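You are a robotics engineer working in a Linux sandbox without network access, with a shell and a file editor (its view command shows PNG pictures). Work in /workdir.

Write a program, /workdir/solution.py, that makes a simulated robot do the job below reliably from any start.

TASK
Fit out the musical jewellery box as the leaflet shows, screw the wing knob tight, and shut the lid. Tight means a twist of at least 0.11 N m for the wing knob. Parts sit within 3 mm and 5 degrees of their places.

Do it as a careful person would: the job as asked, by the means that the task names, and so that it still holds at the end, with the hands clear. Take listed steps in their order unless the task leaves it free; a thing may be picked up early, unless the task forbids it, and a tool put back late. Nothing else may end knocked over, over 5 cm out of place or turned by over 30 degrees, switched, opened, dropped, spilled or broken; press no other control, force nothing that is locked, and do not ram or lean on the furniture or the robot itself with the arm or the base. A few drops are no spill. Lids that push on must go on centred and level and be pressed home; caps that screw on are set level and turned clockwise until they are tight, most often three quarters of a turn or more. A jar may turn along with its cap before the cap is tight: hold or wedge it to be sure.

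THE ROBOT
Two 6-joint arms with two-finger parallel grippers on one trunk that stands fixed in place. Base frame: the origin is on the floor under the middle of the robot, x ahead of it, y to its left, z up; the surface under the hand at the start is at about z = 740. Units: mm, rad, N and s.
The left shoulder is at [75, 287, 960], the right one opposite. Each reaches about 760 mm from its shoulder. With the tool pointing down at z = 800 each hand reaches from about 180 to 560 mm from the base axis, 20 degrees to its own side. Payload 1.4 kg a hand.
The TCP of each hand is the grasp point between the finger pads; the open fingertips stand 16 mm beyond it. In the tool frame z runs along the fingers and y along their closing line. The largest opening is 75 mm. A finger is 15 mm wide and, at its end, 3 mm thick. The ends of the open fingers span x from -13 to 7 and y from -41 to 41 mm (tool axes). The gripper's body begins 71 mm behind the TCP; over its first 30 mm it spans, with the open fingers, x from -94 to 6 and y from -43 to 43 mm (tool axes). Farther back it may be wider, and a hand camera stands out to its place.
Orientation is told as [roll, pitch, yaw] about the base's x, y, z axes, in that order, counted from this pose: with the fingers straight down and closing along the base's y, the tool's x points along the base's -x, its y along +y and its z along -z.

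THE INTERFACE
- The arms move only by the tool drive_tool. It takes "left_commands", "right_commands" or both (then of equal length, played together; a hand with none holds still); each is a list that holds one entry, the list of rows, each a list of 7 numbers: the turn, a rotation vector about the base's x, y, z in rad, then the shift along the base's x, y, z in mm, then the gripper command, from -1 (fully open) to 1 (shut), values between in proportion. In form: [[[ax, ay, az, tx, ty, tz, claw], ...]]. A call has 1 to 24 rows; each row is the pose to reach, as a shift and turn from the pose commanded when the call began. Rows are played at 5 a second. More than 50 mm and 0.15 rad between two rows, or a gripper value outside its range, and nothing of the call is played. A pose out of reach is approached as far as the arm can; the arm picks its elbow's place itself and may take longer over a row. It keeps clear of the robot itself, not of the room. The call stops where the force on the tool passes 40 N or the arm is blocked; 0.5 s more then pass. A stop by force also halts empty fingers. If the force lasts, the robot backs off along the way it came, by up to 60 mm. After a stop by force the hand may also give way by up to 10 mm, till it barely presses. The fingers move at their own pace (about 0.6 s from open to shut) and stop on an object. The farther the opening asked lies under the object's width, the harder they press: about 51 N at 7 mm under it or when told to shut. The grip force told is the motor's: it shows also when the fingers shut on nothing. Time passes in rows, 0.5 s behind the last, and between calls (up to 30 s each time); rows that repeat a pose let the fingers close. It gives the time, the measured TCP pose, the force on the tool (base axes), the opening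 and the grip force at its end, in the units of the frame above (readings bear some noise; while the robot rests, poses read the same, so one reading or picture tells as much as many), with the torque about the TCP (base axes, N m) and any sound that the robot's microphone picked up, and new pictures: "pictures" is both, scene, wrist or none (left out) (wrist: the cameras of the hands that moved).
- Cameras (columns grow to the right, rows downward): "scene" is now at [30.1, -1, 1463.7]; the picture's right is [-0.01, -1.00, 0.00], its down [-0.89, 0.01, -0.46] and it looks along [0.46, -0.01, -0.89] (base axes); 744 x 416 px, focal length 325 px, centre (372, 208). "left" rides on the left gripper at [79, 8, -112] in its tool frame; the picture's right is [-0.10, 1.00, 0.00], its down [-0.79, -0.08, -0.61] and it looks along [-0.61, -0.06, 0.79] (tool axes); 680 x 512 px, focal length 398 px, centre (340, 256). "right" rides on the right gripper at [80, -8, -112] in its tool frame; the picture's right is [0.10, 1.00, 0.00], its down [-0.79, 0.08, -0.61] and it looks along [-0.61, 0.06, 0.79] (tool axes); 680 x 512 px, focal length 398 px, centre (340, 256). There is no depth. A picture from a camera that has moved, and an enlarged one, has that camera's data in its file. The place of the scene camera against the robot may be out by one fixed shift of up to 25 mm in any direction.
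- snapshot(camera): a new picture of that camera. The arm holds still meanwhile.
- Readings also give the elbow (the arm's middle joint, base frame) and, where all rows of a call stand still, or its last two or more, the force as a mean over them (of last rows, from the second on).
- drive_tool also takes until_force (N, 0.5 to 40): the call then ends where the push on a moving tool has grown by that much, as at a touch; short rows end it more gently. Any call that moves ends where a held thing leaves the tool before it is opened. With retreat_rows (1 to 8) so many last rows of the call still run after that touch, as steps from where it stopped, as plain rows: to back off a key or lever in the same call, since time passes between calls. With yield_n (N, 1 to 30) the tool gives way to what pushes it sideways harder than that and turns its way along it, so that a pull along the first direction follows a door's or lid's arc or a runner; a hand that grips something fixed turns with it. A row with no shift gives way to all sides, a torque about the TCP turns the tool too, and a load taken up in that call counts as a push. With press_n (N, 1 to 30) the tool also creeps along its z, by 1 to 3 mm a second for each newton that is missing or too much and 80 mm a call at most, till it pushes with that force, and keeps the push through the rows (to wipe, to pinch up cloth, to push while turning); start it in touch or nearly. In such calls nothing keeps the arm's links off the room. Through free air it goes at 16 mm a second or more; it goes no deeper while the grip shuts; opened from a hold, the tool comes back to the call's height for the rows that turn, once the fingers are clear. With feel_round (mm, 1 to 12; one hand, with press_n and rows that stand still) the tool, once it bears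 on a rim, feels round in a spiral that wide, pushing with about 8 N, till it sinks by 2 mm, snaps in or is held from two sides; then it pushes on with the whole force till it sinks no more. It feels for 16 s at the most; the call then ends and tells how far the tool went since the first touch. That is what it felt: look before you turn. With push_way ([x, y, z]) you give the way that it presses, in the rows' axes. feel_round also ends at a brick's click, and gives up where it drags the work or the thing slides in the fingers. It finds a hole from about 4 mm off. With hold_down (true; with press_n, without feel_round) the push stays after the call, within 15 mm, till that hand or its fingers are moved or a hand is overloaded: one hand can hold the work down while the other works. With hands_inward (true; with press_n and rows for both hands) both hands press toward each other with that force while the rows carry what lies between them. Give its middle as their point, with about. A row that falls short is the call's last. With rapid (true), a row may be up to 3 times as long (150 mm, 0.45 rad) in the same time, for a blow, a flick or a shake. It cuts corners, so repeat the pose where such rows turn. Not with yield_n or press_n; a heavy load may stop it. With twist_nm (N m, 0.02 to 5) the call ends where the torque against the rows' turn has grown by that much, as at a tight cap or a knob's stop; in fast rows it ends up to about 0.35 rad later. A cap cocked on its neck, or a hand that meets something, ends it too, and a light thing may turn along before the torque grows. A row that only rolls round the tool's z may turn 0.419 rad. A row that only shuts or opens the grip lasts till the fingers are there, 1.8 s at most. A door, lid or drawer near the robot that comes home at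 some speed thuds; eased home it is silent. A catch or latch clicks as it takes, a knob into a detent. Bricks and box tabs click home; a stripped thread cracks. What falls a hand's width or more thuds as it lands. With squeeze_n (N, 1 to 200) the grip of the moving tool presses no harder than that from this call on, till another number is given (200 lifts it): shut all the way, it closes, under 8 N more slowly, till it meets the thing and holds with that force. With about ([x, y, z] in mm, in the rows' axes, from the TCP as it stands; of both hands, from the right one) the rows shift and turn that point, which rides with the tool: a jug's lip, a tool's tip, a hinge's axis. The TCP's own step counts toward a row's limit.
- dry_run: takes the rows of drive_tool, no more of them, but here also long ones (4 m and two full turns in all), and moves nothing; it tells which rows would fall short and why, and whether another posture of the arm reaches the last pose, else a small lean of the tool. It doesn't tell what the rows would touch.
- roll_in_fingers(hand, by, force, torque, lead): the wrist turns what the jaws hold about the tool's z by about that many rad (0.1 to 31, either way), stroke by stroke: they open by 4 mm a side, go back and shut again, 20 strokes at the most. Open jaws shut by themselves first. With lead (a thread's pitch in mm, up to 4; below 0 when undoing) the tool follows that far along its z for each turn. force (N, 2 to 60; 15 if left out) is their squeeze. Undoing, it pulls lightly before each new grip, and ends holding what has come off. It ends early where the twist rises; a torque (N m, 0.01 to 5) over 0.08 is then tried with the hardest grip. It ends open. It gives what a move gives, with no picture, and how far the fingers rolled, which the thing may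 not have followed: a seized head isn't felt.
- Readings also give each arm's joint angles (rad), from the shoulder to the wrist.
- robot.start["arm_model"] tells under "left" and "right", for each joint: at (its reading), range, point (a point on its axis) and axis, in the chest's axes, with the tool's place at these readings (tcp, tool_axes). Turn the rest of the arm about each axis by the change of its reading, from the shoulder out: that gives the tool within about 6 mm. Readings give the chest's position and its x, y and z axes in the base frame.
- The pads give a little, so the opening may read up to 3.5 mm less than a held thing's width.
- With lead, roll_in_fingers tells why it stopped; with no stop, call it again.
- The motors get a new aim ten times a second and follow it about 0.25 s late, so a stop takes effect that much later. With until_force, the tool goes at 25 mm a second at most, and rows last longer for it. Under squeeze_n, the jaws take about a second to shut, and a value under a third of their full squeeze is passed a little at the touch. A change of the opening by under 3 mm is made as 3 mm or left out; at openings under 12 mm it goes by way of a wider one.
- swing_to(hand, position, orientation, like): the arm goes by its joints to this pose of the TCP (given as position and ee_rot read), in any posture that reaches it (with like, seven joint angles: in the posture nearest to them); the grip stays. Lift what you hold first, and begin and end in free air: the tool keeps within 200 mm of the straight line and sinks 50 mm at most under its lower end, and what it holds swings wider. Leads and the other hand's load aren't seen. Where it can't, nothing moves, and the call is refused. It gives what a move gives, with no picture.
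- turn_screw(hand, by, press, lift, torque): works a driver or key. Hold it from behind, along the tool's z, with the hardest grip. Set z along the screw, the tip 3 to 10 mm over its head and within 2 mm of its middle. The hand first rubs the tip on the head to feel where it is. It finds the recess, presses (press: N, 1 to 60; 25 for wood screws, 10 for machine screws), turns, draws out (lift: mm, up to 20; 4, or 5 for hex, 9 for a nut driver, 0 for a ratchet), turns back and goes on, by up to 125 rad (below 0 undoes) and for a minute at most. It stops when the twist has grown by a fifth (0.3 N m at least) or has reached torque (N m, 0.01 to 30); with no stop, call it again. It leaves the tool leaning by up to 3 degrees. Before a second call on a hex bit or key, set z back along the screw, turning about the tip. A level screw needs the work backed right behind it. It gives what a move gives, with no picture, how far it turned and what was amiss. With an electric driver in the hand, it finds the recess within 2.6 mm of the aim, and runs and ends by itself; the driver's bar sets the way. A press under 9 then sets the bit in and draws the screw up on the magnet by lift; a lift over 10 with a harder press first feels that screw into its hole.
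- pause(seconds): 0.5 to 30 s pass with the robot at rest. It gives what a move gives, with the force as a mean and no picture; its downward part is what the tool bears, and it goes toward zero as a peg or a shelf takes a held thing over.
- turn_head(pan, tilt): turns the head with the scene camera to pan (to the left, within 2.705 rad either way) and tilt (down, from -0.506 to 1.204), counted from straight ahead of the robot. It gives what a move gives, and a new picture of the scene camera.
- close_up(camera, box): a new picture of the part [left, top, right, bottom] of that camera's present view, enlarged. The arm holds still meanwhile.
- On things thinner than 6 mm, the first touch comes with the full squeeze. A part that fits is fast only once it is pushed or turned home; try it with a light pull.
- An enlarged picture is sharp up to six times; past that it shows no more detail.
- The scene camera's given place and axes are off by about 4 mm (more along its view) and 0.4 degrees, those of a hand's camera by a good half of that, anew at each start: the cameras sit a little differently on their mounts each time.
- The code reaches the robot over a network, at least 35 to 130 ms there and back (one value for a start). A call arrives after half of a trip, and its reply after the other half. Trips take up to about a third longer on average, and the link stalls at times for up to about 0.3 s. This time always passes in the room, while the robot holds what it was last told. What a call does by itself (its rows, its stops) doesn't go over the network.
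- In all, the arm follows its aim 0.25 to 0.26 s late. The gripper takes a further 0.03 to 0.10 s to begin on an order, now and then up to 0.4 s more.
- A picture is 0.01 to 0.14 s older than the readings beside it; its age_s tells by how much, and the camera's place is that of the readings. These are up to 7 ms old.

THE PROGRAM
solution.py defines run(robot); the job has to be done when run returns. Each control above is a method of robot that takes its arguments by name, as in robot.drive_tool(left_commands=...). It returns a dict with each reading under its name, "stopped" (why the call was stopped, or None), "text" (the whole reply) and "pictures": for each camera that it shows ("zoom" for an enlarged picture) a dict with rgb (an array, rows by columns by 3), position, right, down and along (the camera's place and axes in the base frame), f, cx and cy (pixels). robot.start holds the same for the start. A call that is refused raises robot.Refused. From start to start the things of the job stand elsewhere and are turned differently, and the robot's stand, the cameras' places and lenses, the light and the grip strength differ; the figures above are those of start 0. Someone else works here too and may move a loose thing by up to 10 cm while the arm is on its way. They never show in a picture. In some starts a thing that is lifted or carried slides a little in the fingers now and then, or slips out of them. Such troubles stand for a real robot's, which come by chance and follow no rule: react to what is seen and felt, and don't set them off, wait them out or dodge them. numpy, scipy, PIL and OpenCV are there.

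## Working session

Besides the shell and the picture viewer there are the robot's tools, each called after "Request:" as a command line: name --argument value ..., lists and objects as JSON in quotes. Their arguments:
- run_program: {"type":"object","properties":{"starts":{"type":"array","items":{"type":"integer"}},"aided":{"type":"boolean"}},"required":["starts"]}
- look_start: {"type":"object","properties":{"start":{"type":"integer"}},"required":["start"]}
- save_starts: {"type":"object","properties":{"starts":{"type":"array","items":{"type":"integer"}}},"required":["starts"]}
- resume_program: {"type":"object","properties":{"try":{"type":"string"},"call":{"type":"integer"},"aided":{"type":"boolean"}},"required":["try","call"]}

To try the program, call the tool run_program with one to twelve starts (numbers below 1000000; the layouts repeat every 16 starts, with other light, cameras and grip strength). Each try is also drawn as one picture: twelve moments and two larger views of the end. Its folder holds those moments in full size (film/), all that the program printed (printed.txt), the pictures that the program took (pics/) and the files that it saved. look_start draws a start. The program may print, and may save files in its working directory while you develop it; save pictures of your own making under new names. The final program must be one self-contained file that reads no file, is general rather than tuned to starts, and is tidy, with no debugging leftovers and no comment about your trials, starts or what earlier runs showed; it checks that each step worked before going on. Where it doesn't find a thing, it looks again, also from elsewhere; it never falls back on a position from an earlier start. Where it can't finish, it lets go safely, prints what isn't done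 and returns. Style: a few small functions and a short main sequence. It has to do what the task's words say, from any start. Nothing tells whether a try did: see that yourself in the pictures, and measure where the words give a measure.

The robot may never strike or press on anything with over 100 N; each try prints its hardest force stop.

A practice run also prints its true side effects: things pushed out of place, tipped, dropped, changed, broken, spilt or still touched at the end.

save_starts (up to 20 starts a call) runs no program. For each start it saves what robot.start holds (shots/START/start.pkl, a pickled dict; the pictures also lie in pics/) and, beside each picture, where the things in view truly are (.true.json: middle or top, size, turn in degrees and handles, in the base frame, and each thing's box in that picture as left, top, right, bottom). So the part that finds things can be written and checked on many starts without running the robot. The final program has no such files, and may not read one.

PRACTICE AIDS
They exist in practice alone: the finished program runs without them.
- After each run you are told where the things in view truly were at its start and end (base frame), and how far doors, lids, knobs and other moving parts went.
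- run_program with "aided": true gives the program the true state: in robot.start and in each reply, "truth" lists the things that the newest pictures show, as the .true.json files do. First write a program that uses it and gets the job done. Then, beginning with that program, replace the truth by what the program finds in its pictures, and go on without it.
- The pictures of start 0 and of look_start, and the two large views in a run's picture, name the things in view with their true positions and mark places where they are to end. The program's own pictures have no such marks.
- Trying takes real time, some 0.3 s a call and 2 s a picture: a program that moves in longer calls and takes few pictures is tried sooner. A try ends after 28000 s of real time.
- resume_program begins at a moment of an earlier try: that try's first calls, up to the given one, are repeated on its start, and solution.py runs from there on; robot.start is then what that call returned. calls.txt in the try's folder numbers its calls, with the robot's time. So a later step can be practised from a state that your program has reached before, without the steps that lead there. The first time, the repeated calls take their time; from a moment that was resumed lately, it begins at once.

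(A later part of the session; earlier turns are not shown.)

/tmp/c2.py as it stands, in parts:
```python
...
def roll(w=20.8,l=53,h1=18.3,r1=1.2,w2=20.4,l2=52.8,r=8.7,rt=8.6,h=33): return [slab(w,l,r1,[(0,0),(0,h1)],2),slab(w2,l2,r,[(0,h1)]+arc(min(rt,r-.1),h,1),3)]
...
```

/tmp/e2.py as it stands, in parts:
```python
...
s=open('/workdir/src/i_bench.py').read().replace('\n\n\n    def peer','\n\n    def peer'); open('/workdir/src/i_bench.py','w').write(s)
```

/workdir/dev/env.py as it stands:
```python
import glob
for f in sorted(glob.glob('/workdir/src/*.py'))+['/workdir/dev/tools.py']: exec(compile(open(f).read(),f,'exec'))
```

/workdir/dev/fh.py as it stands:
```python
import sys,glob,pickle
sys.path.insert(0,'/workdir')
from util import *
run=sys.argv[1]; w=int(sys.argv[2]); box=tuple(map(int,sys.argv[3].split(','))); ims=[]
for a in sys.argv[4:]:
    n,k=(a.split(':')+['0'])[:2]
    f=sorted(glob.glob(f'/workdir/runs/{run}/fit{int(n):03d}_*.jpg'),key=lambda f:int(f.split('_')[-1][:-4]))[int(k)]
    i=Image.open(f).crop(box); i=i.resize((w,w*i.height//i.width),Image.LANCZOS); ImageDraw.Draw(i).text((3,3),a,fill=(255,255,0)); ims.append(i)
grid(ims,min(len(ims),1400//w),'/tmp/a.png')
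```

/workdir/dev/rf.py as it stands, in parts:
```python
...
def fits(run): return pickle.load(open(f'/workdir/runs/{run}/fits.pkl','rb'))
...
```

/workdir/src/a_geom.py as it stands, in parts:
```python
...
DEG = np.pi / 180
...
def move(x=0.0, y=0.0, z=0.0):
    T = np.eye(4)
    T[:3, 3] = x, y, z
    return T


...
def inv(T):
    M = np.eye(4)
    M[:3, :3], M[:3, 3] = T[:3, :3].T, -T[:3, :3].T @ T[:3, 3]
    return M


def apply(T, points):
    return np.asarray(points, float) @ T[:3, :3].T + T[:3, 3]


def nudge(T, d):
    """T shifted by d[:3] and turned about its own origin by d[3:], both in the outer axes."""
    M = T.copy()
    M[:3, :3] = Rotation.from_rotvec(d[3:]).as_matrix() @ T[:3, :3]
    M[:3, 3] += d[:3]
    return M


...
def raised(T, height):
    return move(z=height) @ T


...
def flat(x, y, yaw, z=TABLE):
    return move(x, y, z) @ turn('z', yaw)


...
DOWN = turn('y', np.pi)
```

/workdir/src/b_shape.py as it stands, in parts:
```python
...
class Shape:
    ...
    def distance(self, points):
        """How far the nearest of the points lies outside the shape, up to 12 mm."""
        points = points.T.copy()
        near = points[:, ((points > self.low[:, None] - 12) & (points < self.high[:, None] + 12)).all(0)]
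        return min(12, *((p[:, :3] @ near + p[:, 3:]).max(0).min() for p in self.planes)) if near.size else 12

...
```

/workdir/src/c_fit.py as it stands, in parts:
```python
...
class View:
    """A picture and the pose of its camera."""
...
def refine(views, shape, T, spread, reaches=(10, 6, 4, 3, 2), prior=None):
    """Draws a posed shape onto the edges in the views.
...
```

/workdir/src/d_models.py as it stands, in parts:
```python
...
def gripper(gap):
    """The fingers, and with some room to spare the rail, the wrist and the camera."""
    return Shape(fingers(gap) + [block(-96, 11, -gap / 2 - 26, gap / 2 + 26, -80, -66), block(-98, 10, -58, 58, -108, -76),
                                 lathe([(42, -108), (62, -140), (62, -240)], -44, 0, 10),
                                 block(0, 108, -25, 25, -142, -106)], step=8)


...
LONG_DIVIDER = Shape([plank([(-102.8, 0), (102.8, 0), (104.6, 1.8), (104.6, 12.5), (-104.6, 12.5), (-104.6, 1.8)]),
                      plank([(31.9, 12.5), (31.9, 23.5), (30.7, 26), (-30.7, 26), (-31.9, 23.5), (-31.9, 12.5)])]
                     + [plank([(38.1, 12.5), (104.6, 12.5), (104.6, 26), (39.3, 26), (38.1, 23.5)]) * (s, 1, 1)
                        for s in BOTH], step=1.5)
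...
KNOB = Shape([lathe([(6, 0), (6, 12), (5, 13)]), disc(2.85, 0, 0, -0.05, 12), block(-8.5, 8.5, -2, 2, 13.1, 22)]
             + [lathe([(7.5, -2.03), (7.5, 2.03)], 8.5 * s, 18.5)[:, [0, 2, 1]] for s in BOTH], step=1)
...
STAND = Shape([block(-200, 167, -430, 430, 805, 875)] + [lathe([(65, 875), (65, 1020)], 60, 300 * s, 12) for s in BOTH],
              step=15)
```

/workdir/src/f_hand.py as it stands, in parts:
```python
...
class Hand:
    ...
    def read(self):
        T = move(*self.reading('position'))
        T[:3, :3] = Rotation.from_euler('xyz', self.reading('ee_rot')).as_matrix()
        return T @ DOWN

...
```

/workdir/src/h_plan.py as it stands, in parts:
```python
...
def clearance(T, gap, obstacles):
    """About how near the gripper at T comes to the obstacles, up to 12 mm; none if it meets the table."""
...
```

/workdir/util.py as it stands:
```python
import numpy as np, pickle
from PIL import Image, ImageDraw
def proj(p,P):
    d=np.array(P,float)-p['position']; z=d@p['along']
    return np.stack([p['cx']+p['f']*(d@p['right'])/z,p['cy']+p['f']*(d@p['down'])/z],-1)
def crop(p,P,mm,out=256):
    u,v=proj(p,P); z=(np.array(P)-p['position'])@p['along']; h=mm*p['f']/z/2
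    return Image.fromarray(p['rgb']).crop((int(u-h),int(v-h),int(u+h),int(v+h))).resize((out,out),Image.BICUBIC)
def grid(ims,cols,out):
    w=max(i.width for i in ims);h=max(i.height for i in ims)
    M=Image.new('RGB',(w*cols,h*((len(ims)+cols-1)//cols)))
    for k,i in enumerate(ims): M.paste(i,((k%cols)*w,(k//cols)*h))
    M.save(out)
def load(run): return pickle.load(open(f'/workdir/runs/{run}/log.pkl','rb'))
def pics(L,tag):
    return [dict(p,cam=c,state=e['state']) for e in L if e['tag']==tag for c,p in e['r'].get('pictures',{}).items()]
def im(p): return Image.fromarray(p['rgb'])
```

```bash
cd /workdir && cat > dev/pitch.py <<'E'
exec(open('/workdir/dev/env.py').read())
import pickle,sys,glob
np.set_printoptions(precision=1,suppress=True,linewidth=200)
for run in sorted(sum([glob.glob(f'/workdir/runs/{a}*') for a in sys.argv[1:]],[])):
    L=pickle.load(open(run+'/log.pkl','rb')); F=pickle.load(open(run+'/fits.pkl','rb'))
    seen=0
    for a,b in zip(F,F[1:]):
        if a['n']==b['n'] and len(a['solids'])==len(LONG_DIVIDER.solids) and abs(np.vstack(a['solids'])[:,0].max()-104.6)<.1 and len(b['solids'])>20:
            t=L[a['n']-1]['r'].get('truth'); 
            if not t: continue
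            t=t['things'] if isinstance(t,dict) else t
            d=[x for x in t if 'long' in x['name']]; bx=[x for x in t if x['name']=='jewellery box']
            if not d or not bx: continue
            tool=inv(b['out'][0])@b['pose']@inv(a['pose'])
            E=tool@a['out'][0]; P=tool@a['T']
            B=flat(*bx[0]['centre'][:2],bx[0]['yaw']*DEG); c=apply(inv(B),d[0]['centre'])
            ft=d[0].get('foot_top_z')
            ends=lambda M: apply(M,[(-104.6,0,13),(104.6,0,13)])[:,2]
            print(run[-11:],a['n'],'true c',c,'span-26',ft and ft[1]-ft[0]-26,'| est c',apply(E,(0,0,13)),'de %.1f'%np.diff(ends(E))[0],'| prior c',apply(P,(0,0,13)),'de %.1f'%np.diff(ends(P))[0])
            seen+=1
            if seen>=2: break
E
python3 dev/pitch.py 045 046 047 048 | cut -c1-190
```

```text
045_start52 47 true c [ 1.  -0.1 72. ] span-26 3.0 | est c [ 1.1 -0.1 72.3] de -3.4 | prior c [-1.2  0.  70.2] de -4.9
045_start52 50 true c [ 1.1  0.9 58. ] span-26 1.0 | est c [ 1.1  0.6 57.7] de 0.2 | prior c [-1.2  0.8 55.7] de -1.2
045_start54 46 true c [-5.2 -1.5 71. ] span-26 2.0 | est c [-2.9 -1.4 71.8] de 0.5 | prior c [-1.  -1.3 70.3] de -1.1
045_start54 49 true c [-2.2 -1.8 54. ] span-26 1.0 | est c [-0.3 -2.2 55.5] de -0.8 | prior c [ 1.6 -2.1 54. ] de -2.4
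045_start59 44 true c [-4.  -0.4 66. ] span-26 4.0 | est c [-3.2 -0.5 66.4] de -3.7 | prior c [-4.  -0.3 68.8] de -4.6
045_start59 47 true c [-1.  -0.1 58. ] span-26 0.0 | est c [-0.7  0.2 58.2] de -0.6 | prior c [-1.6  0.4 60.6] de -1.5
045_start63 42 true c [ 5.   1.1 71. ] span-26 3.0 | est c [ 3.4  1.4 71.6] de -3.2 | prior c [ 2.3  1.5 71.1] de -3.5
045_start63 45 true c [ 3.   2.1 58. ] span-26 1.0 | est c [ 2.1  2.1 58.3] de -1.4 | prior c [ 1.   2.2 57.8] de -1.7
046_start64 48 true c [-2.  2. 69.] span-26 3.0 | est c [-2.4  2.2 68.9] de -3.2 | prior c [-1.5  2.3 69.7] de -1.6
046_start64 51 true c [ 0.  1. 59.] span-26 0.0 | est c [-0.9  0.6 59.4] de -0.9 | prior c [ 0.1  0.7 60.2] de 0.8
046_start65 43 true c [ 2.   0.9 72. ] span-26 1.0 | est c [ 1.3  0.6 71.9] de 1.7 | prior c [ 3.   0.7 70.2] de 0.7
046_start65 46 true c [ 1.1  2.  58. ] span-26 0.0 | est c [ 0.6  2.3 57.5] de 1.3 | prior c [ 2.4  2.4 55.9] de 0.2
046_start67 43 true c [ 1.9 -1.1 70. ] span-26 1.0 | est c [ 1.2 -0.9 70.3] de -1.0 | prior c [ 2.  -0.8 68.7] de -1.8
046_start67 46 true c [ 0.9 -1.1 55. ] span-26 1.0 | est c [ 0.8 -0.8 55.2] de -0.4 | prior c [ 1.6 -0.6 53.7] de -1.2
046_start69 42 true c [ 1.2  0.8 74. ] span-26 2.0 | est c [ 0.4  1.  73.7] de 1.0 | prior c [-1.   1.  73.3] de 1.8
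046_start69 45 true c [ 0.8 -1.2 56. ] span-26 1.0 | est c [ 0.5 -1.2 55.8] de -0.8 | prior c [-0.9 -1.1 55.5] de 0.1
046_start72 45 true c [ 3.8  1.8 67. ] span-26 1.0 | est c [ 2.8  2.4 68.5] de -2.7 | prior c [ 3.4  2.4 69. ] de 2.2
046_start72 48 true c [-1.3 -0.6 50. ] span-26 1.0 | est c [-2.8  0.  51.7] de -2.6 | prior c [-2.2  0.1 52.2] de 2.2
046_start77 42 true c [ 0. -1. 70.] span-26 2.0 | est c [ 0.4 -1.3 70.6] de 0.3 | prior c [-0.3 -1.2 70.8] de 1.0
046_start77 45 true c [ 2. -2. 55.] span-26 2.0 | est c [ 1.8 -1.8 55.5] de -0.1 | prior c [ 1.1 -1.7 55.6] de 0.5
047_start80 46 true c [-2.  5. 70.] span-26 4.0 | est c [-2.6  5.5 70.6] de -3.8 | prior c [-3.3  5.6 70.2] de -4.3
047_start80 49 true c [-5. -4. 46.] span-26 3.0 | est c [-5.3 -4.1 46.9] de -4.1 | prior c [-5.9 -4.  46.4] de -4.6
047_start81 51 true c [ 1. -0. 72.] span-26 2.0 | est c [ 0.1  0.2 71.3] de 1.9 | prior c [-0.2  0.2 71.5] de 2.0
047_start81 54 true c [ 2.   0.9 57. ] span-26 0.0 | est c [ 1.8  1.1 56. ] de -1.0 | prior c [ 1.1  1.2 56. ] de 0.6
047_start85 41 true c [-2.   0.3 70. ] span-26 2.0 | est c [-1.6  0.5 70.5] de 2.0 | prior c [-1.9  0.6 69.9] de 2.2
047_start85 44 true c [-0.2 -1.  54. ] span-26 0.0 | est c [ 0.3 -1.1 54.9] de 0.4 | prior c [-0.1 -1.  54.3] de 1.0
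047_start88 48 true c [ 1.6  1.5 67. ] span-26 3.0 | est c [ 0.1  2.3 69. ] de -4.9 | prior c [ 0.4  2.3 68.6] de -4.5
047_start88 51 true c [-3.2  0.1 47. ] span-26 1.0 | est c [-4.1  1.1 48.1] de -3.6 | prior c [-3.8  1.2 47.7] de -3.1
047_start93 46 true c [ 3.  1. 71.] span-26 4.0 | est c [ 2.   0.2 69.7] de 0.0 | prior c [ 2.3  0.3 68.3] de -5.0
047_start93 49 true c [ 3.  0. 56.] span-26 5.0 | est c [ 2.2 -0.5 55.1] de -0.2 | prior c [ 2.6 -0.4 53.7] de -5.4
048_start54 46 true c [-2.2 -1.8 71. ] span-26 1.0 | est c [-1.3 -1.9 71.3] de -1.0 | prior c [-0.3 -1.9 70.6] de -1.7
048_start54 48 true c [-3.1 -0.7 61. ] span-26 1.0 | est c [-2.7 -0.7 61.1] de 0.7 | prior c [-1.6 -0.7 60.5] de -0.1
048_start93 42 true c [ 2.  0. 70.] span-26 4.0 | est c [ 2.7 -0.3 71.6] de -0.4 | prior c [ 1.2 -0.3 73. ] de 2.8
048_start93 44 true c [ 1. -2. 52.] span-26 3.0 | est c [ 2.  -2.6 54.1] de -0.7 | prior c [ 0.4 -2.6 55.2] de 3.5
```

```bash
cd /workdir && cat > dev/dq.py <<'E'
import sys,glob,re,pickle,numpy as np
for run in sorted(sum([glob.glob(f'/workdir/runs/{a}*') for a in sys.argv[1:]],[])):
    L=pickle.load(open(run+'/log.pkl','rb')); lines=[l.split() for l in open(run+'/notes.txt')]; step=''; out=''
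    for i,w in enumerate(lines):
        if len(w)>2 and w[2]=='STEP': step=' '.join(w[5:])
        if len(w)>2 and w[2]=='peck' and i+1<len(lines) and lines[i+1][2]=='down':
            e=L[int(w[0])-1]; side='left' if 'left_commands' in e['kw'] else 'right'; n=re.findall(r'-?\d+\.\d+',' '.join(w)); m=re.findall(r'-?\d+\.\d+',' '.join(lines[i+1]))
            out+=' %s(h%s f%.1f t%.2f d%s)'%(step[:2],n[8],e['r'][side+'_contact_force'][2],np.hypot(*e['r'][side+'_torque'][:2]),m[2])
    print(run[-11:].replace('start',''),out)
E
python3 dev/dq.py 045 046 047 | cut -c1-330
```

```text
045_52  lo(h-4.9 f0.5 t0.05 d0.8) sh(h-3.9 f2.3 t0.07 d1.4) sh(h-5.8 f0.8 t0.05 d1.3) ri(h-8.7 f0.9 t0.03 d8.9) ri(h-8.8 f1.7 t0.03 d12.4) ri(h-10.4 f0.6 t0.04 d8.5) ea(h-3.9 f1.6 t0.06 d8.6) pi(h-3.7 f3.0 t0.05 d9.9) pi(h-7.1 f1.5 t0.08 d14.2)
045_54  lo(h-4.8 f2.2 t0.05 d3.3) sh(h-8.7 f0.9 t0.01 d1.1) sh(h-5.7 f1.0 t0.04 d4.2) ri(h-5.6 f1.2 t0.01 d13.3) ri(h-5.0 f1.5 t0.04 d13.3) ri(h-5.8 f0.8 t0.01 d15.4) ea(h-3.8 f2.2 t0.06 d9.2) pi(h-8.1 f0.4 t0.06 d12.6) pi(h-9.4 f1.5 t0.06 d6.0)
045_59  lo(h-5.8 f0.7 t0.02 d0.4) sh(h-4.9 f1.9 t0.02 d0.7) sh(h-3.7 f1.7 t0.07 d2.2) ri(h-7.1 f0.2 t0.05 d3.3) ri(h-5.2 f1.3 t0.02 d11.1) ri(h-8.7 f0.9 t0.01 d12.5) ea(h-3.9 f2.9 t0.09 d9.4) pi(h-4.0 f3.0 t0.08 d8.3) pi(h-7.5 f0.7 t0.02 d8.6)
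045_63  lo(h-6.7 f1.7 t0.04 d1.9) sh(h-7.1 f1.4 t0.03 d0.2) sh(h-3.6 f2.3 t0.02 d0.3) ri(h-7.5 f1.2 t0.01 d10.1) ri(h-10.6 f-0.1 t0.02 d9.2) ri(h-8.7 f-0.5 t0.01 d10.8) ea(h-7.7 f1.2 t0.05 d10.0) pi(h-7.4 f0.6 t0.04 d12.0) pi(h-9.0 f1.0 t0.02 d11.4)
046_64  lo(h-8.3 f1.0 t0.02 d2.1) sh(h-8.7 f1.0 t0.03 d1.2) sh(h-5.9 f1.3 t0.06 d2.3) mo(h-9.9 f0.7 t0.03 d0.4) co(h-6.9 f1.3 t0.04 d4.9)
046_65  lo(h-9.7 f1.5 t0.02 d0.1) sh(h-9.8 f1.6 t0.01 d-0.1) sh(h-3.7 f5.0 t0.37 d10.7) mo(h-9.4 f0.4 t0.04 d0.9) co(h-9.2 f1.5 t0.04 d2.6) ri(h-9.5 f1.4 t0.02 d10.0) ri(h-10.0 f1.4 t0.04 d8.1) ri(h-10.2 f1.3 t0.04 d8.7) ri(h-10.2 f1.9 t0.04 d12.1) ea(h-10.0 f2.5 t0.01 d9.0) pi(h-9.2 f0.9 t0.03 d9.6) pi(h-10.1 f1.2 t0.03 d9.2)
046_67  lo(h-11.7 f0.8 t0.03 d-1.0) sh(h-6.1 f6.0 t0.45 d3.7) sh(h-10.6 f2.7 t0.03 d-0.1) mo(h-10.3 f3.0 t0.10 d0.7)
046_69  lo(h-7.3 f3.7 t0.28 d11.6) sh(h-10.7 f1.1 t0.05 d0.8) sh(h-10.1 f1.4 t0.08 d9.8) mo(h-10.3 f2.2 t0.02 d0.4) co(h-8.5 f2.1 t0.05 d3.3) ri(h-12.1 f1.1 t0.01 d10.3)
046_72  lo(h-9.4 f0.4 t0.05 d1.0) sh(h-8.7 f1.2 t0.02 d1.4) sh(h-9.4 f0.0 t0.04 d-0.5) mo(h-9.7 f0.1 t0.02 d0.3) co(h-8.1 f1.2 t0.04 d3.4)
046_77  lo(h-10.5 f1.0 t0.01 d0.0) sh(h-3.5 f8.8 t0.76 d8.8) sh(h-4.7 f5.2 t0.41 d8.3) mo(h-10.1 f3.3 t0.11 d0.9)
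047_80 
047_81  lo(h-10.4 f1.3 t0.02 d0.1) sh(h-8.5 f1.3 t0.05 d2.0) sh(h-9.7 f1.4 t0.06 d0.5) mo(h-11.2 f1.8 t0.08 d-0.1) co(h-8.7 f2.3 t0.04 d2.6)
047_85  lo(h-11.1 f1.5 t0.01 d0.4)
047_88  lo(h-8.7 f1.3 t0.07 d3.7) sh(h-7.6 f1.3 t0.05 d0.2) sh(h-9.2 f1.4 t0.03 d0.4) mo(h-10.4 f1.5 t0.13 d0.6) co(h-7.8 f2.8 t0.10 d4.6)
047_93  lo(h-8.7 f2.7 t0.22 d7.9) sh(h-7.2 f4.8 t0.18 d15.1) sh(h-9.9 f2.1 t0.02 d12.0)
```

```bash
cd /workdir && cat > dev/kn.py <<'E'
exec(open('/workdir/dev/env.py').read())
import pickle,sys,glob
np.set_printoptions(precision=1,suppress=True,linewidth=200)
for run in sorted(sum([glob.glob(f'/workdir/runs/{a}*') for a in sys.argv[1:]],[])):
    L=pickle.load(open(run+'/log.pkl','rb')); F=pickle.load(open(run+'/fits.pkl','rb'))
    seen=0
    for a,b in zip(F,F[1:]):
        if a['n']==b['n'] and len(a['solids'])==len(KNOB.solids) and abs(np.vstack(a['solids'])[:,0].max()-16)<.2 and len(b['solids'])>20 and a['pose'][2,3]<0:
            t=L[a['n']-1]['r'].get('truth'); 
            if not t: continue
            t=t['things'] if isinstance(t,dict) else t
            d=[x for x in t if 'knob' in x['name']]; bx=[x for x in t if x['name']=='jewellery box']
            if not d or not bx: continue
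            tool=inv(b['out'][0])@b['pose']@inv(a['pose'])
            E=tool@a['out'][0]; P=tool@a['T']
            B=flat(*bx[0]['centre'][:2],bx[0]['yaw']*DEG); c=apply(inv(B),d[0]['centre'])
            print(run[-11:],a['n'],'true c',c,d[0].get('foot_top_z'),d[0].get('tilt'),'| est c',apply(E,(0,0,13)),'| true in tool',apply(inv(tool),c),'est',apply(a['out'][0],(0,0,13)))
            seen+=1
            if seen>=3: break
E
python3 dev/kn.py 046 047 | cut -c1-190;  python3 dev/fh.py 047_start81 690 140,20,520,300 285 287
```

```text
046_start64 358 true c [  0.  34. 100.] [826.0, 853.0] 2 | est c [-1.5 35.8 98.1] | true in tool [ 6.3 -0.1 18.3] est [ 4.8  0.2 20.9]
046_start64 361 true c [ 0. 35. 68.] [795.0, 822.0] 3 | est c [-0.9 37.1 67. ] | true in tool [ 6.6  0.6 19.1] est [ 4.8  0.2 20.8]
046_start64 376 true c [ 1. 38. 52.] [779.0, 805.0] 1 | est c [ 5.5 39.3 59.1] | true in tool [ 6.1 -0.1 18.1] est [-0.7  0.3 13. ]
046_start65 298 true c [-3.7 36.2 98. ] [825.0, 851.0] 0 | est c [-2.3 36.7 99. ] | true in tool [-1.6 -0.3 19. ] est [-0.1 -0.1 17.9]
046_start65 301 true c [-1.7 37.1 65. ] [793.0, 818.0] 0 | est c [-0.4 37.2 65.9] | true in tool [-1.7 -0.5 19.3] est [-0.6  0.  18.4]
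046_start65 326 true c [-0.7 37.  51. ] [778.0, 804.0] 0 | est c [ 0.4 36.9 51.4] | true in tool [ 0.3  0.7 18.6] est [-0.6  0.  18.2]
046_start69 551 true c [-2.4 38.  99. ] [826.0, 852.0] 0 | est c [-3.1 37.4 99.2] | true in tool [-0.7 -0.6 17.6] est [-1.4 -0.1 17.3]
046_start69 554 true c [ 0.7 38.5 65. ] [792.0, 818.0] 1 | est c [-0.4 37.7 65.1] | true in tool [-0.3 -0.8 17.7] est [-1.4 -0.  17.6]
046_start69 572 true c [ 0.5 37.5 51. ] [778.0, 804.0] 0 | est c [ 0.7 37.3 51.5] | true in tool [-1.3  0.1 17.5] est [-1.5 -0.2 17. ]
047_start81 302 true c [-2.8 33.1 89. ] [816.0, 841.0] 1 | est c [ -3.3  34.1 100.6] | true in tool [-2.7  0.8 27.2] est [-2.5 -0.2 15.5]
047_start81 305 true c [-0.8 33.  54. ] [781.0, 807.0] 1 | est c [-1.  34.2 65.7] | true in tool [-3.   0.8 27.2] est [-2.6 -0.3 15.5]
047_start81 315 true c [ 1.3 37.  52. ] [779.0, 804.0] 0 | est c [ 0.8 37.5 61.7] | true in tool [-2.2  0.4 27.2] est [-2.4 -0.4 17.5]
```

View /tmp/a.png

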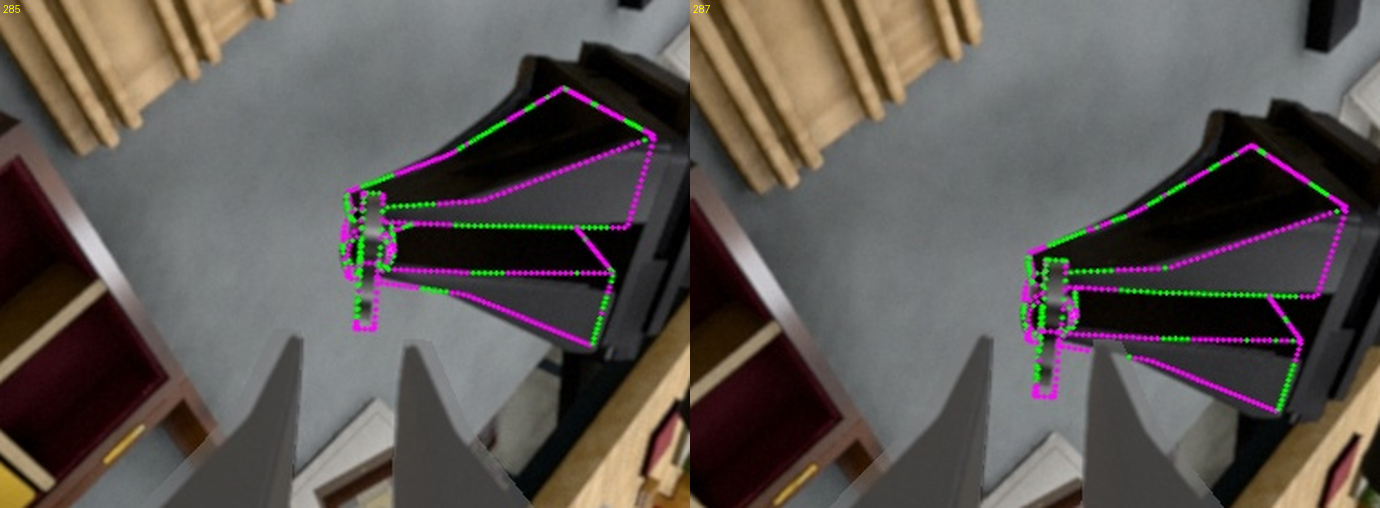

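```bash
cd /workdir && grep -h " pass " runs/04*/notes.txt runs/039*/notes.txt | cut -d' ' -f4-7 | tr '\n' ';' | cut -c1-1500; echo; cat dev/rf.py | head -20; cat > /tmp/k.py <<'E'
exec(open('/workdir/dev/env.py').read())
import pickle
np.set_printoptions(precision=2,suppress=True,linewidth=200)
def view_of(a):
    v=View(dict(rgb=cv2.imdecode(a['rgb'],1),f=a['f'],cx=a['centre'][0]+0,cy=a['centre'][1]+0,position=(0,0,0),right=(1,0,0),down=(0,1,0),along=(0,0,1)))
    v.centre=a['centre']; v.pose=a['pose']; v.mask=np.unpackbits(a['mask'])[:v.mask.size].reshape(v.mask.shape).astype(bool); return v
for run,n,z,x in (('047_start81',302,27.2,-2.7),('047_start81',305,27.2,-3),('047_start81',315,27.2,-2.2),('046_start64',361,19.1,6.6),('046_start64',376,18.1,6.1),('046_start65',301,19.3,-1.7),('046_start69',554,17.7,-.3)):
    F=pickle.load(open(f'/workdir/runs/{run}/fits.pkl','rb')); a=next(f for f in F if f['n']==n); v=view_of(a)
    T=a['T'].copy(); T[:3,:3]=np.round(T[:3,:3]); T[:3,3]+=(0,0,z)-apply(T,(0,0,13)); out=[]
    for dx in range(-12,13,3):
        M,s,_=refine([v],KNOB,move(dx)@T,(3,.5,.2,.012,.01,.02,.6),(6,4,3,2,2)); out.append('%.1f:%.2f'%(apply(M,(0,0,13))[0],s))
    print(run,n,'true',x,' '.join(out))
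E
python3 /tmp/k.py
```

```text
0.43 [-2.4 11.1 -2.5;0.40 [0.3 0.7 0.8;0.38 [11.7 3.1 -2.9;0.39 [1.1 0.2 0.5;0.40 [11.7 3.0 -2.7;0.37 [1.9 -0.5 -0.5;0.26 [-3.5 2.4 -1.4;0.23 [-1.6 0.6 -0.1;0.40 [0.7 8.0 -4.1;0.36 [-0.8 2.0 0.5;0.36 [-6.0 8.2 2.2;0.36 [-0.4 0.2 0.3;0.38 [-13.5 10.5 -3.1;0.38 [0.2 -0.0 0.3;0.38 [-11.8 10.9 -1.8;0.38 [0.5 -0.2 -0.2;0.39 [-11.6 13.0 -4.6;0.38 [-0.1 -0.5 0.3;0.35 [-3.4 3.0 2.5;0.33 [0.2 0.1 -0.3;0.30 [-4.3 -3.8 -0.7;0.34 [-13.4 -2.2 9.1;0.33 [-1.0 0.8 0.2;0.34 [-1.6 7.2 -2.1;0.31 [1.0 1.0 0.1;0.40 [8.0 -1.1 -0.4;0.38 [0.3 0.3 -0.3;

exec(open('/workdir/dev/env.py').read())
np.set_printoptions(suppress=True,precision=1,linewidth=200)
def dd(d): return np.r_[d[:3],d[3:]/DEG].round(1)
def fits(run): return pickle.load(open(f'/workdir/runs/{run}/fits.pkl','rb'))
def view_of(f):
    rgb=cv2.imdecode(f['rgb'],1); v=View(dict(rgb=rgb,f=f['f'],cx=f['centre'][0]+.5,cy=f['centre'][1]+.5,position=(0,0,0),right=(1,0,0),down=(0,1,0),along=(0,0,1)))
    v.pose=f['pose']; v.mask=np.unpackbits(f['mask'])[:v.mask.size].reshape(v.mask.shape)>0; v.blockers=[(Shape(s,50),M,m) for s,M,m in f['blockers']]
    return v
def isa(solids,shape): return len(solids)==len(shape.solids) and np.allclose(solids[0].shape,shape.solids[0].shape) and np.allclose(solids[0],shape.solids[0])
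047_start81 302 true -2.7 -11.3:0.37 -9.1:0.48 -3.9:0.44 -3.7:0.44 0.3:0.24 2.4:0.22 5.5:0.15 9.0:0.17 12.8:0.15
047_start81 305 true -3 -11.6:0.15 -9.2:0.52 -7.1:0.38 -2.6:0.48 -2.6:0.48 2.0:0.24 5.8:0.18 7.9:0.20 12.3:0.20
047_start81 315 true -2.2 -11.5:0.13 -9.3:0.53 -6.0:0.35 -2.4:0.47 -2.4:0.45 2.8:0.23 5.6:0.20 8.6:0.19 12.1:0.19
046_start64 361 true 6.6 -12.9:0.23 -9.8:0.00 -6.8:0.44 -1.2:0.54 -1.2:0.52 2.1:0.31 5.5:0.32 8.6:0.32 12.5:0.21
046_start64 376 true 6.1 -11.6:0.00 -9.6:0.00 -5.1:0.39 -3.1:0.26 -0.7:0.48 2.2:0.42 6.3:0.42 9.5:0.30 11.0:0.26
046_start65 301 true -1.7 -11.2:0.00 -9.0:0.00 -5.7:0.49 -3.2:0.42 -0.9:0.57 1.1:0.38 6.9:0.28 7.0:0.28 12.3:0.22
046_start69 554 true -0.3 -12.4:0.32 -9.7:0.00 -6.0:0.34 -1.5:0.56 -1.5:0.56 3.7:0.32 6.0:0.22 8.6:0.16 12.8:0.14
```

```bash
cd /workdir && python3 - <<'E'
import pickle,numpy as np
L=pickle.load(open('runs/047_start88/log.pkl','rb'))
for n in (423,424):
    e=L[n-1]; print(n,np.round(e['kw']['right_commands'][0],3)); print({k:v for k,v in e['r'].items() if k not in('text','truth') and not k.startswith(('left_','chest','head'))})
E
python3 dev/fh.py 047_start88 690 0,0,680,512 357 422
```

```text
423 [[ 2.4000e-02 -1.1000e-02 -1.2000e-02  2.9010e+00  9.2900e+00  4.2220e+00
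   4.0000e-02]
 [ 2.4000e-02 -9.0000e-03 -1.3000e-02  2.6250e+00  9.9330e+00  2.8700e-01
   4.0000e-02]
 [ 2.2000e-02 -9.0000e-03 -1.5000e-02  2.5630e+00  1.0454e+01 -3.7530e+00
   4.0000e-02]
 [ 2.2000e-02 -9.0000e-03 -1.5000e-02  2.5630e+00  1.0454e+01 -3.7530e+00
   4.0000e-02]]
{'stopped': None, 'time': 693.6, 'right_position': [205.0, 130.8, 771.3], 'right_ee_rot': [0.338, -0.559, 2.211], 'right_contact_force': [-3.0, -4.2, 1.4], 'right_torque': [-0.04, -0.02, 0.03], 'right_finger_gap': 36.8, 'right_finger_force': 0.1, 'right_joint angles': [1.101, 1.058, 0.0, 1.112, 1.066, 0.934, -1.239], 'right_elbow': [173.2, -76.9, 1089.9], "right joints allow a turn about the tool's z of": [3.316, 0.0]}
424 [[-6.1000e-02  4.7000e-02 -9.0000e-03 -4.3430e+00 -1.8944e+01 -1.2873e+01
   4.0000e-02]
 [ 5.0000e-03 -1.7000e-02  1.2000e-02  6.1000e-02 -1.9580e+00  6.5480e+00
   4.0000e-02]]
{'stopped': None, 'time': 694.4, 'right_position': [204.9, 128.4, 767.3], 'right_ee_rot': [0.358, -0.559, 2.195], 'right_contact_force': [-0.4, -1.3, 1.4], 'right_torque': [-0.01, -0.03, 0.05], 'right_finger_gap': 36.8, 'right_finger_force': 0.1, 'right_joint angles': [1.096, 1.068, 0.0, 1.112, 1.07, 0.925, -1.239], 'right_elbow': [175.0, -76.0, 1087.0], 'right hand out of reach, approached as far as the arm can': "row 1 (row 1: the arm would meet the robot's body; short by 10.0 mm and 0.035 rad)", "right joints allow a turn about the tool's z of": [3.316, 0.0]}
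```

View /tmp/a.png

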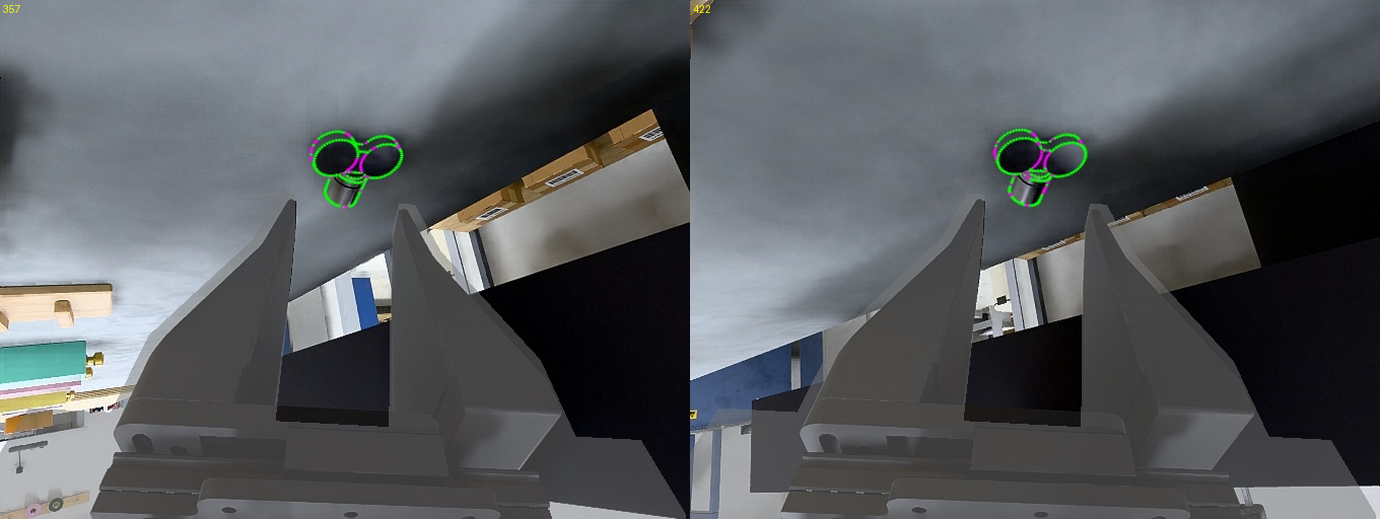

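```bash
cd /workdir && cp -r src old/src_300140 && grep -n "^BOTH\|^DEG\|^TABLE" src/*.py; grep -h "cut short" runs/04*/notes.txt runs/03[5-9]*/notes.txt | grep -v "stopped in" | sed 's/.*cut short: //' | sed 's/[0-9.]\+ mm.*//' | sort | uniq -c | sort -rn | head -12; grep -c "missed the wing" runs/04*/notes.txt | grep -v ":0"; grep -n "stands" src/*.py | cut -c1-140; cat src/b_shape.py | sed -n 1,99p
```

```text
src/a_geom.py:12:TABLE = 740.0
src/a_geom.py:13:DEG = np.pi / 180
src/a_geom.py:14:BOTH = (1, -1)
     18 row 1 (row 1: the arm would meet the robot's body; short by 
     12 row 1 (row 1: the arm would meet the other arm; short by 
      3 row 5 (row 5: the arm would meet the robot's body; short by 
      3 row 4 (row 4: the arm would meet the robot's body; short by 
      1 row 3 (row 3: the arm would meet the robot's body; short by 
      1 row 15 (row 15: the arm would meet the robot's body; short by 
runs/046_start64/notes.txt:1
runs/046_start69/notes.txt:3
runs/047_start88/notes.txt:1
src/e_kit.py:29:    stands: bool = True  # whether it can be set down upright on the table
src/e_kit.py:50:            twofold=True, stands=False)
src/e_kit.py:52:             play=12, twofold=True, stands=False)
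src/g_find.py:83:    """The pose of the leaflet's foot, which stands across the table beyond the box."""
src/i_bench.py:162:        """Looks at a thing that stands level; mends its place, the hand's height and tilt, and the pose of the load."""
src/i_bench.py:196:            variants = [(0, 0, z, *way * z * tipping) for z in (0, 6, 13) for way in ([0] if part.kind.stands or not z el
src/j_moves.py:103:        if puts and kind.stands and best[0] > puts[0].cost + 5 + 2 * bool(hand):
src/j_moves.py:265:    if hand.load.kind.stands and (off[2] > rise + 7 or norm(off[3:]) > 8 * DEG):
src/j_moves.py:291:    rolls = [0] if kind.stands else (1.1, -1.1, 0.7, -0.7)  # a divider's tilt shows only from the side
src/j_moves.py:294:    thing.holder = None if kind.stands else bench.box
src/j_moves.py:336:        if support < 0.35 or count == 3 or thing.kind is WORKS or proud > 15 and not thing.kind.stands:
src/l_lid.py:96:    """Sees from the head where the box stands; gives the angle of its lid, which is near one of these."""
src/l_lid.py:229:    """Shuts the lid; a box that stands too far off for that is first drawn nearer."""
src/m_main.py:69:            if not keep and (hand.load.kind.stands or last):


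# ---------------------------------------------------------------- shapes

def block(x0, x1, y0, y1, z0, z1):
    return np.array([(x, y, z) for x in (x0, x1) for y in (y0, y1) for z in (z0, z1)], float)


def lathe(profile, x=0.0, y=0.0, sides=24):
    """An upright round body from (radius, height) pairs."""
    a = np.arange(sides) * 2 * np.pi / sides
    return np.array([(x + r * np.cos(t), y + r * np.sin(t), z) for r, z in profile for t in a])


def slab(length, width, radius, profile, sides=4):
    """A body with a rounded oblong plan from (inset, height) pairs."""
    points = []
    for k, (sx, sy) in enumerate(((1, 1), (-1, 1), (-1, -1), (1, -1))):
        for a in (k + np.linspace(0, 1, sides + 1)) * np.pi / 2:
            points += [(sx * (length / 2 - radius) + (radius - inset) * np.cos(a),
                        sy * (width / 2 - radius) + (radius - inset) * np.sin(a), z) for inset, z in profile]
    return np.array(points)


def disc(radius, x, y, z, sides=16):
    """A hole or a dot, of which only the rim matters."""
    return lathe([(radius, z), (radius, z + 0.05)], x, y, sides)


def plank(corners, thickness=5.1):
    return np.array([(x, y, z) for x, z in corners for y in (-thickness / 2, thickness / 2)])


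def rounding(radius, z, way):
    """The (inset, height) pairs of a rounded top (way 1) or bottom (way -1)."""
    return [(radius * (1 - np.cos(a)), z - way * radius * (1 - np.sin(a))) for a in np.linspace(0, np.pi / 2, 4)]


class Shape:
    """A union of convex solids, with points spread along their edges."""

    def __init__(self, solids, step=2.0, crease=35):
        self.solids, self.step, self.crease, self.planes, rows = solids, step, crease, [], []
        self.corners = np.vstack(solids)
        self.low, self.high, self.radius = self.corners.min(0), self.corners.max(0), np.hypot(*self.corners[:, :2].T).max()
        first = 0
        for corners in solids:
            hull = ConvexHull(corners)
            self.planes.append(np.unique(hull.equations.round(5), axis=0))
            for i, others in enumerate(hull.neighbors):
                for k, j in enumerate(others):
                    n1, n2 = hull.equations[i, :3], hull.equations[j, :3]
                    if i < j and n1 @ n2 < 0.99999:
                        a, b = np.delete(hull.simplices[i], k)
                        n = max(1, round(norm(corners[b] - corners[a]) / step))
                        rows += [(first + a, first + b, (m + 0.5) / n, *n1, *n2) for m in range(n)]
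            first += len(corners)
        rows = np.array(rows)
        self.ends, self.share = rows[:, :2].astype(int), rows[:, 2:3]
        a, b = self.corners[self.ends[:, 0]], self.corners[self.ends[:, 1]]
        self.points = a + (b - a) * self.share
        self.along = (b - a) / np.linalg.norm(b - a, axis=1, keepdims=True)
        self.n1, self.n2 = rows[:, 3:6], rows[:, 6:9]
        self.sharp = (self.n1 * self.n2).sum(1) < np.cos(crease * DEG)
        touching = sum(((self.points @ p[:, :3].T + p[:, 3]).max(1) < 0.02).astype(int) for p in self.planes)
        self.free = touching < 2

    def hides(self, eye, points, margin=-0.05):
        """Which points lie behind or in the shape, grown by margin, as seen from eye."""
        hidden = np.zeros(len(points), bool)
        for p in self.planes:
            at_eye, at_point = (p[:, :3] @ spots.T + p[:, 3:] - margin for spots in (eye[None], points))
            cross = at_eye / (at_eye - at_point + 1e-12)
            enter = np.where((at_eye > 0) & (at_point <= 0), cross, 0).max(0)
            leave = np.where((at_eye <= 0) & (at_point > 0), cross, 1).min(0)
            hidden |= (enter < leave) & ~((at_eye > 0) & (at_point > 0)).any(0)
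        return hidden

    def distance(self, points):
        """How far the nearest of the points lies outside the shape, up to 12 mm."""
        points = points.T.copy()
        near = points[:, ((points > self.low[:, None] - 12) & (points < self.high[:, None] + 12)).all(0)]
        return min(12, *((p[:, :3] @ near + p[:, 3:]).max(0).min() for p in self.planes)) if near.size else 12

    def edges(self, eye):
        """The numbers of the edge points that show from eye."""
        sight = eye - self.points
        f1, f2 = (sight * self.n1).sum(1) > 0, (sight * self.n2).sum(1) > 0
        found = np.flatnonzero(self.free & ((f1 != f2) | (self.sharp & f1)))
        return found[~self.hides(eye, self.points[found])]


@cache
def squashed(shape, axis, ratio):
    return Shape([solid * np.where(np.arange(3) == axis, max(ratio, 0.5), 1) for solid in shape.solids], shape.step, shape.crease)


def joined(*placed, step=3.0):
    return Shape([apply(T, solid) for shape, T in placed for solid in shape.solids], step)
```

```bash
cd /workdir && cat src/a_geom.py | sed -n 1,72p; sed -n 1,94p src/c_fit.py
```

```text
from dataclasses import dataclass, replace
from functools import cache, partial
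from itertools import islice, pairwise, product, takewhile

import cv2
import numpy as np
from scipy import ndimage
from scipy.spatial import ConvexHull
from scipy.spatial.distance import cdist
from scipy.spatial.transform import Rotation

TABLE = 740.0
DEG = np.pi / 180
BOTH = (1, -1)


# ---------------------------------------------------------------- poses

def move(x=0.0, y=0.0, z=0.0):
    T = np.eye(4)
    T[:3, 3] = x, y, z
    return T


def turn(axis, angle):
    i, j = {'x': (1, 2), 'y': (2, 0), 'z': (0, 1)}[axis]
    T = np.eye(4)
    T[i, i] = T[j, j] = np.cos(angle)
    T[j, i], T[i, j] = np.sin(angle), -np.sin(angle)
    return T


def inv(T):
    M = np.eye(4)
    M[:3, :3], M[:3, 3] = T[:3, :3].T, -T[:3, :3].T @ T[:3, 3]
    return M


def apply(T, points):
    return np.asarray(points, float) @ T[:3, :3].T + T[:3, 3]


def nudge(T, d):
    """T shifted by d[:3] and turned about its own origin by d[3:], both in the outer axes."""
    M = T.copy()
    M[:3, :3] = Rotation.from_rotvec(d[3:]).as_matrix() @ T[:3, :3]
    M[:3, 3] += d[:3]
    return M


def between(A, B):
    """The nudge that takes A to B."""
    return np.r_[B[:3, 3] - A[:3, 3], Rotation.from_matrix(B[:3, :3] @ A[:3, :3].T).as_rotvec()]


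def raised(T, height):
    return move(z=height) @ T


def heading(T):
    return np.arctan2(T[1, 0], T[0, 0])


def flat(x, y, yaw, z=TABLE):
    return move(x, y, z) @ turn('z', yaw)


def norm(v):
    return float(np.linalg.norm(v))


DOWN = turn('y', np.pi)


# ---------------------------------------------------------------- fitting shapes to pictures

class View:
    """A picture and the pose of its camera."""

    def __init__(self, picture):
        self.rgb, self.f = picture['rgb'], picture['f']
        self.centre = np.array([picture['cx'], picture['cy']]) - 0.5
        self.size = np.array(self.rgb.shape[1::-1])
        self.pose = move(*picture['position'])
        self.pose[:3, :3] = Rotation.from_matrix(np.c_[picture['right'], picture['down'], picture['along']]).as_matrix()
        self.tone = cv2.GaussianBlur(np.log(self.rgb.astype(np.float32) + 20), (0, 0), 0.7)
        self.blockers, self.mask = [], np.ones(self.rgb.shape[:2], bool)

    @property
    def eye(self):
        return self.pose[:3, 3]

    def project(self, points):
        p = apply(inv(self.pose), points)
        return self.centre + self.f * p[..., :2] / np.maximum(p[..., 2:], 1)

    def on_level(self, pixels, z):
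        rays = np.c_[(np.reshape(pixels, (-1, 2)) - self.centre) / self.f, np.ones(np.size(pixels) // 2)]
        rays = rays @ self.pose[:3, :3].T
        return self.eye + rays * (z - self.eye[2]) / rays[:, 2:]

    def shows(self, points, border=4):
        uv = self.project(points)
        seen = ((uv > border) & (uv < self.size - 1 - border)).all(1) & ((points - self.eye) @ self.pose[:3, 2] > 20)
        seen[seen] = self.mask[tuple(uv[seen].astype(int).T[::-1])]
        for shape, T, margin in self.blockers:
            seen[seen] = ~shape.hides(apply(inv(T), self.eye), apply(inv(T), points[seen]), margin)
        return seen

    def silhouette(self, shape, T):
        covered = np.zeros(self.mask.shape, np.uint8)
        for solid in shape.solids:
            cv2.fillConvexPoly(covered, cv2.convexHull(self.project(apply(T, solid)).astype(np.int32)), 1)
        return covered > 0

    def sample(self, uv):
        uv = uv.astype(np.float32)
        return cv2.remap(self.tone, uv[..., 0], uv[..., 1], cv2.INTER_LINEAR, borderMode=cv2.BORDER_REPLICATE)


def contrast(step):
    """How much two neighbouring tones differ; a change of hue counts more than one of brightness."""
    grey = step.mean(-1, keepdims=True)
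    return np.sqrt(grey[..., 0] ** 2 + 3 * ((step - grey) ** 2).sum(-1))


def outline(view, shape, T):
    """The edge points of a posed shape that the view shows: numbers, places, pixels and outward unit normals."""
    index = shape.edges(apply(inv(T), view.eye))
    index = index[view.shows(apply(T, shape.points[index]))]
    points = apply(T, shape.points[index])
    uv = view.project(points)
    tangent, outward = (view.project(points + 0.1 * way[index] @ T[:3, :3].T) - uv for way in (shape.along, shape.n1 + shape.n2))
    normal = tangent[:, ::-1] * (1, -1) / (np.linalg.norm(tangent, axis=1, keepdims=True) + 1e-9)
    return index, points, uv, np.copysign(1, (normal * outward).sum(1, keepdims=True)) * normal


def rarity(normal):
    """Weights, of mean one, that give the few edges in an odd direction their say."""
    sector = np.round(np.arctan2(normal[:, 1], normal[:, 0]) * 8 / np.pi).astype(int) % 8
    counts = np.bincount(sector, minlength=8)
    weight = (counts + np.roll(counts, 1) + np.roll(counts, -1) + 0.03 * len(normal))[sector] ** -0.7
    return sector, weight / weight.mean()


def edge_profiles(view, uv, normal, reach):
    """Edge strength, from 0 to 1, at whole pixels along each normal."""
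    offsets = np.arange(-reach - 2, reach + 3)
    line = uv[:, None] + offsets[:, None] * normal[:, None]
    side = (normal[:, ::-1] * (1, -1))[:, None]
    tones = [view.sample(line + k * side) for k in (-1.5, 0, 1.5)]
    mean = sum(tones) / 3
    across = contrast(mean[:, 2:] - mean[:, :-2]) / 2
    along = contrast(tones[2] - tones[0])[:, 1:-1] / 3
    strength = np.maximum(across - 0.8 * along - 0.006, 0)
    return strength / (strength + 0.03), across


def match_edges(view, uv, normal, reach):
    """For each point, the offset along its normal to the likeliest edge, and how sure that edge is."""
    strength, across = edge_profiles(view, uv, normal, reach)
    peak = (across[:, 1:-1] >= across[:, 2:]) & (across[:, 1:-1] > across[:, :-2])
    offsets = np.arange(-reach, reach + 1)
    merit = peak * strength[:, 1:-1] * np.exp(-0.5 * (offsets / (0.7 * reach)) ** 2)
    best, rows = merit.argmax(1), np.arange(len(uv))
    a, b, c = (across[rows, best + k] for k in range(3))
```

```bash
cd /workdir && cat > /tmp/k.py <<'E'
exec(open('/workdir/dev/env.py').read())
import pickle,glob,re
np.set_printoptions(precision=1,suppress=True,linewidth=200)
def pose(p,r):
    T=move(*p); T[:3,:3]=Rotation.from_euler('xyz',r).as_matrix(); return T@DOWN
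for run in sorted(glob.glob('/workdir/runs/04[0-7]*')):
    try: L=pickle.load(open(run+'/log.pkl','rb'))
    except Exception: continue
    aim={}
    for n,e in enumerate(L):
        if e['name']=='swing_to': aim[e['kw']['hand']]=pose(e['kw']['position'],e['kw']['orientation'])
        if e['name']=='drive_tool':
            s='left' if 'left_commands' in e['kw'] else 'right'
            if s not in aim: continue
            P=[nudge(aim[s],np.roll(np.array(r[:6]),3)) for r in e['kw'][s+'_commands'][0]]
            f=next((e['r'][k] for k in e['r'] if 'out of reach' in k),None)
            c=[clearance(raised(T,0),e['r'][s+'_finger_gap'],[(STAND,move())]) if apply(T,gripper(40).corners)[:,2].min()>741 else min(STAND.distance(apply(T,gripper(40).points)),gripper(40).distance(apply(inv(T),STAND.points))) for T in P]
            if f and 'body' in f: print(run[-11:],n+1,f[-32:],np.array(c[:int(f.split()[1])][-3:]))
            elif min(c)<3 and not f: print(run[-11:],n+1,'ok',round(min(c),1))
            aim[s]=P[-1]
            if f or e['r']['stopped']: aim.pop(s)
E
python3 /tmp/k.py | head -50
```

```text
046_start67 318 ok 0
046_start69 353 ok 0.3
046_start69 354 ok 2.6
046_start69 355 ok -1.7
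046_start69 357 ok -0.2
046_start69 359 ok -1.3
046_start69 360 dy; short by 3.0 mm and 0.0 rad) [1.]
046_start69 368 ok -1.1
046_start69 370 ok -0.1
046_start69 372 ok -0.1
046_start69 373 ok 2.1
046_start69 374 ok 2.3
046_start69 902 ; short by 6.0 mm and 0.035 rad) [12.   4.8 -5.3]
046_start69 908 dy; short by 4.0 mm and 0.0 rad) [ 4.2  0.8 -2.8]
046_start69 914 dy; short by 4.0 mm and 0.0 rad) [ 4.2  0.8 -2.8]
046_start69 920 dy; short by 9.0 mm and 0.0 rad) [ 1.7 -2.4 -5.7]
046_start69 926 y; short by 10.0 mm and 0.0 rad) [ 0.9 -2.8 -5.7]
046_start69 932 y; short by 11.0 mm and 0.0 rad) [ 1.1 -2.7 -5.7]
046_start72 684 ok 0.7
046_start72 685 ok -1.7
046_start72 687 ok -7.5
046_start72 689 ok -6.2
046_start72 690 ok -4.3
046_start72 691 ok -4.3
046_start72 692 ok -4.3
046_start72 693 ok -1.0
047_start88 424  short by 10.0 mm and 0.035 rad) [2.1]
047_start88 433 ok 2.8
047_start88 436  short by 18.0 mm and 0.052 rad) [-5.4]
047_start88 447 ok 0.9
047_start88 448  short by 14.0 mm and 0.017 rad) [-3.5]
047_start88 460  short by 17.0 mm and 0.052 rad) [-5.]
```

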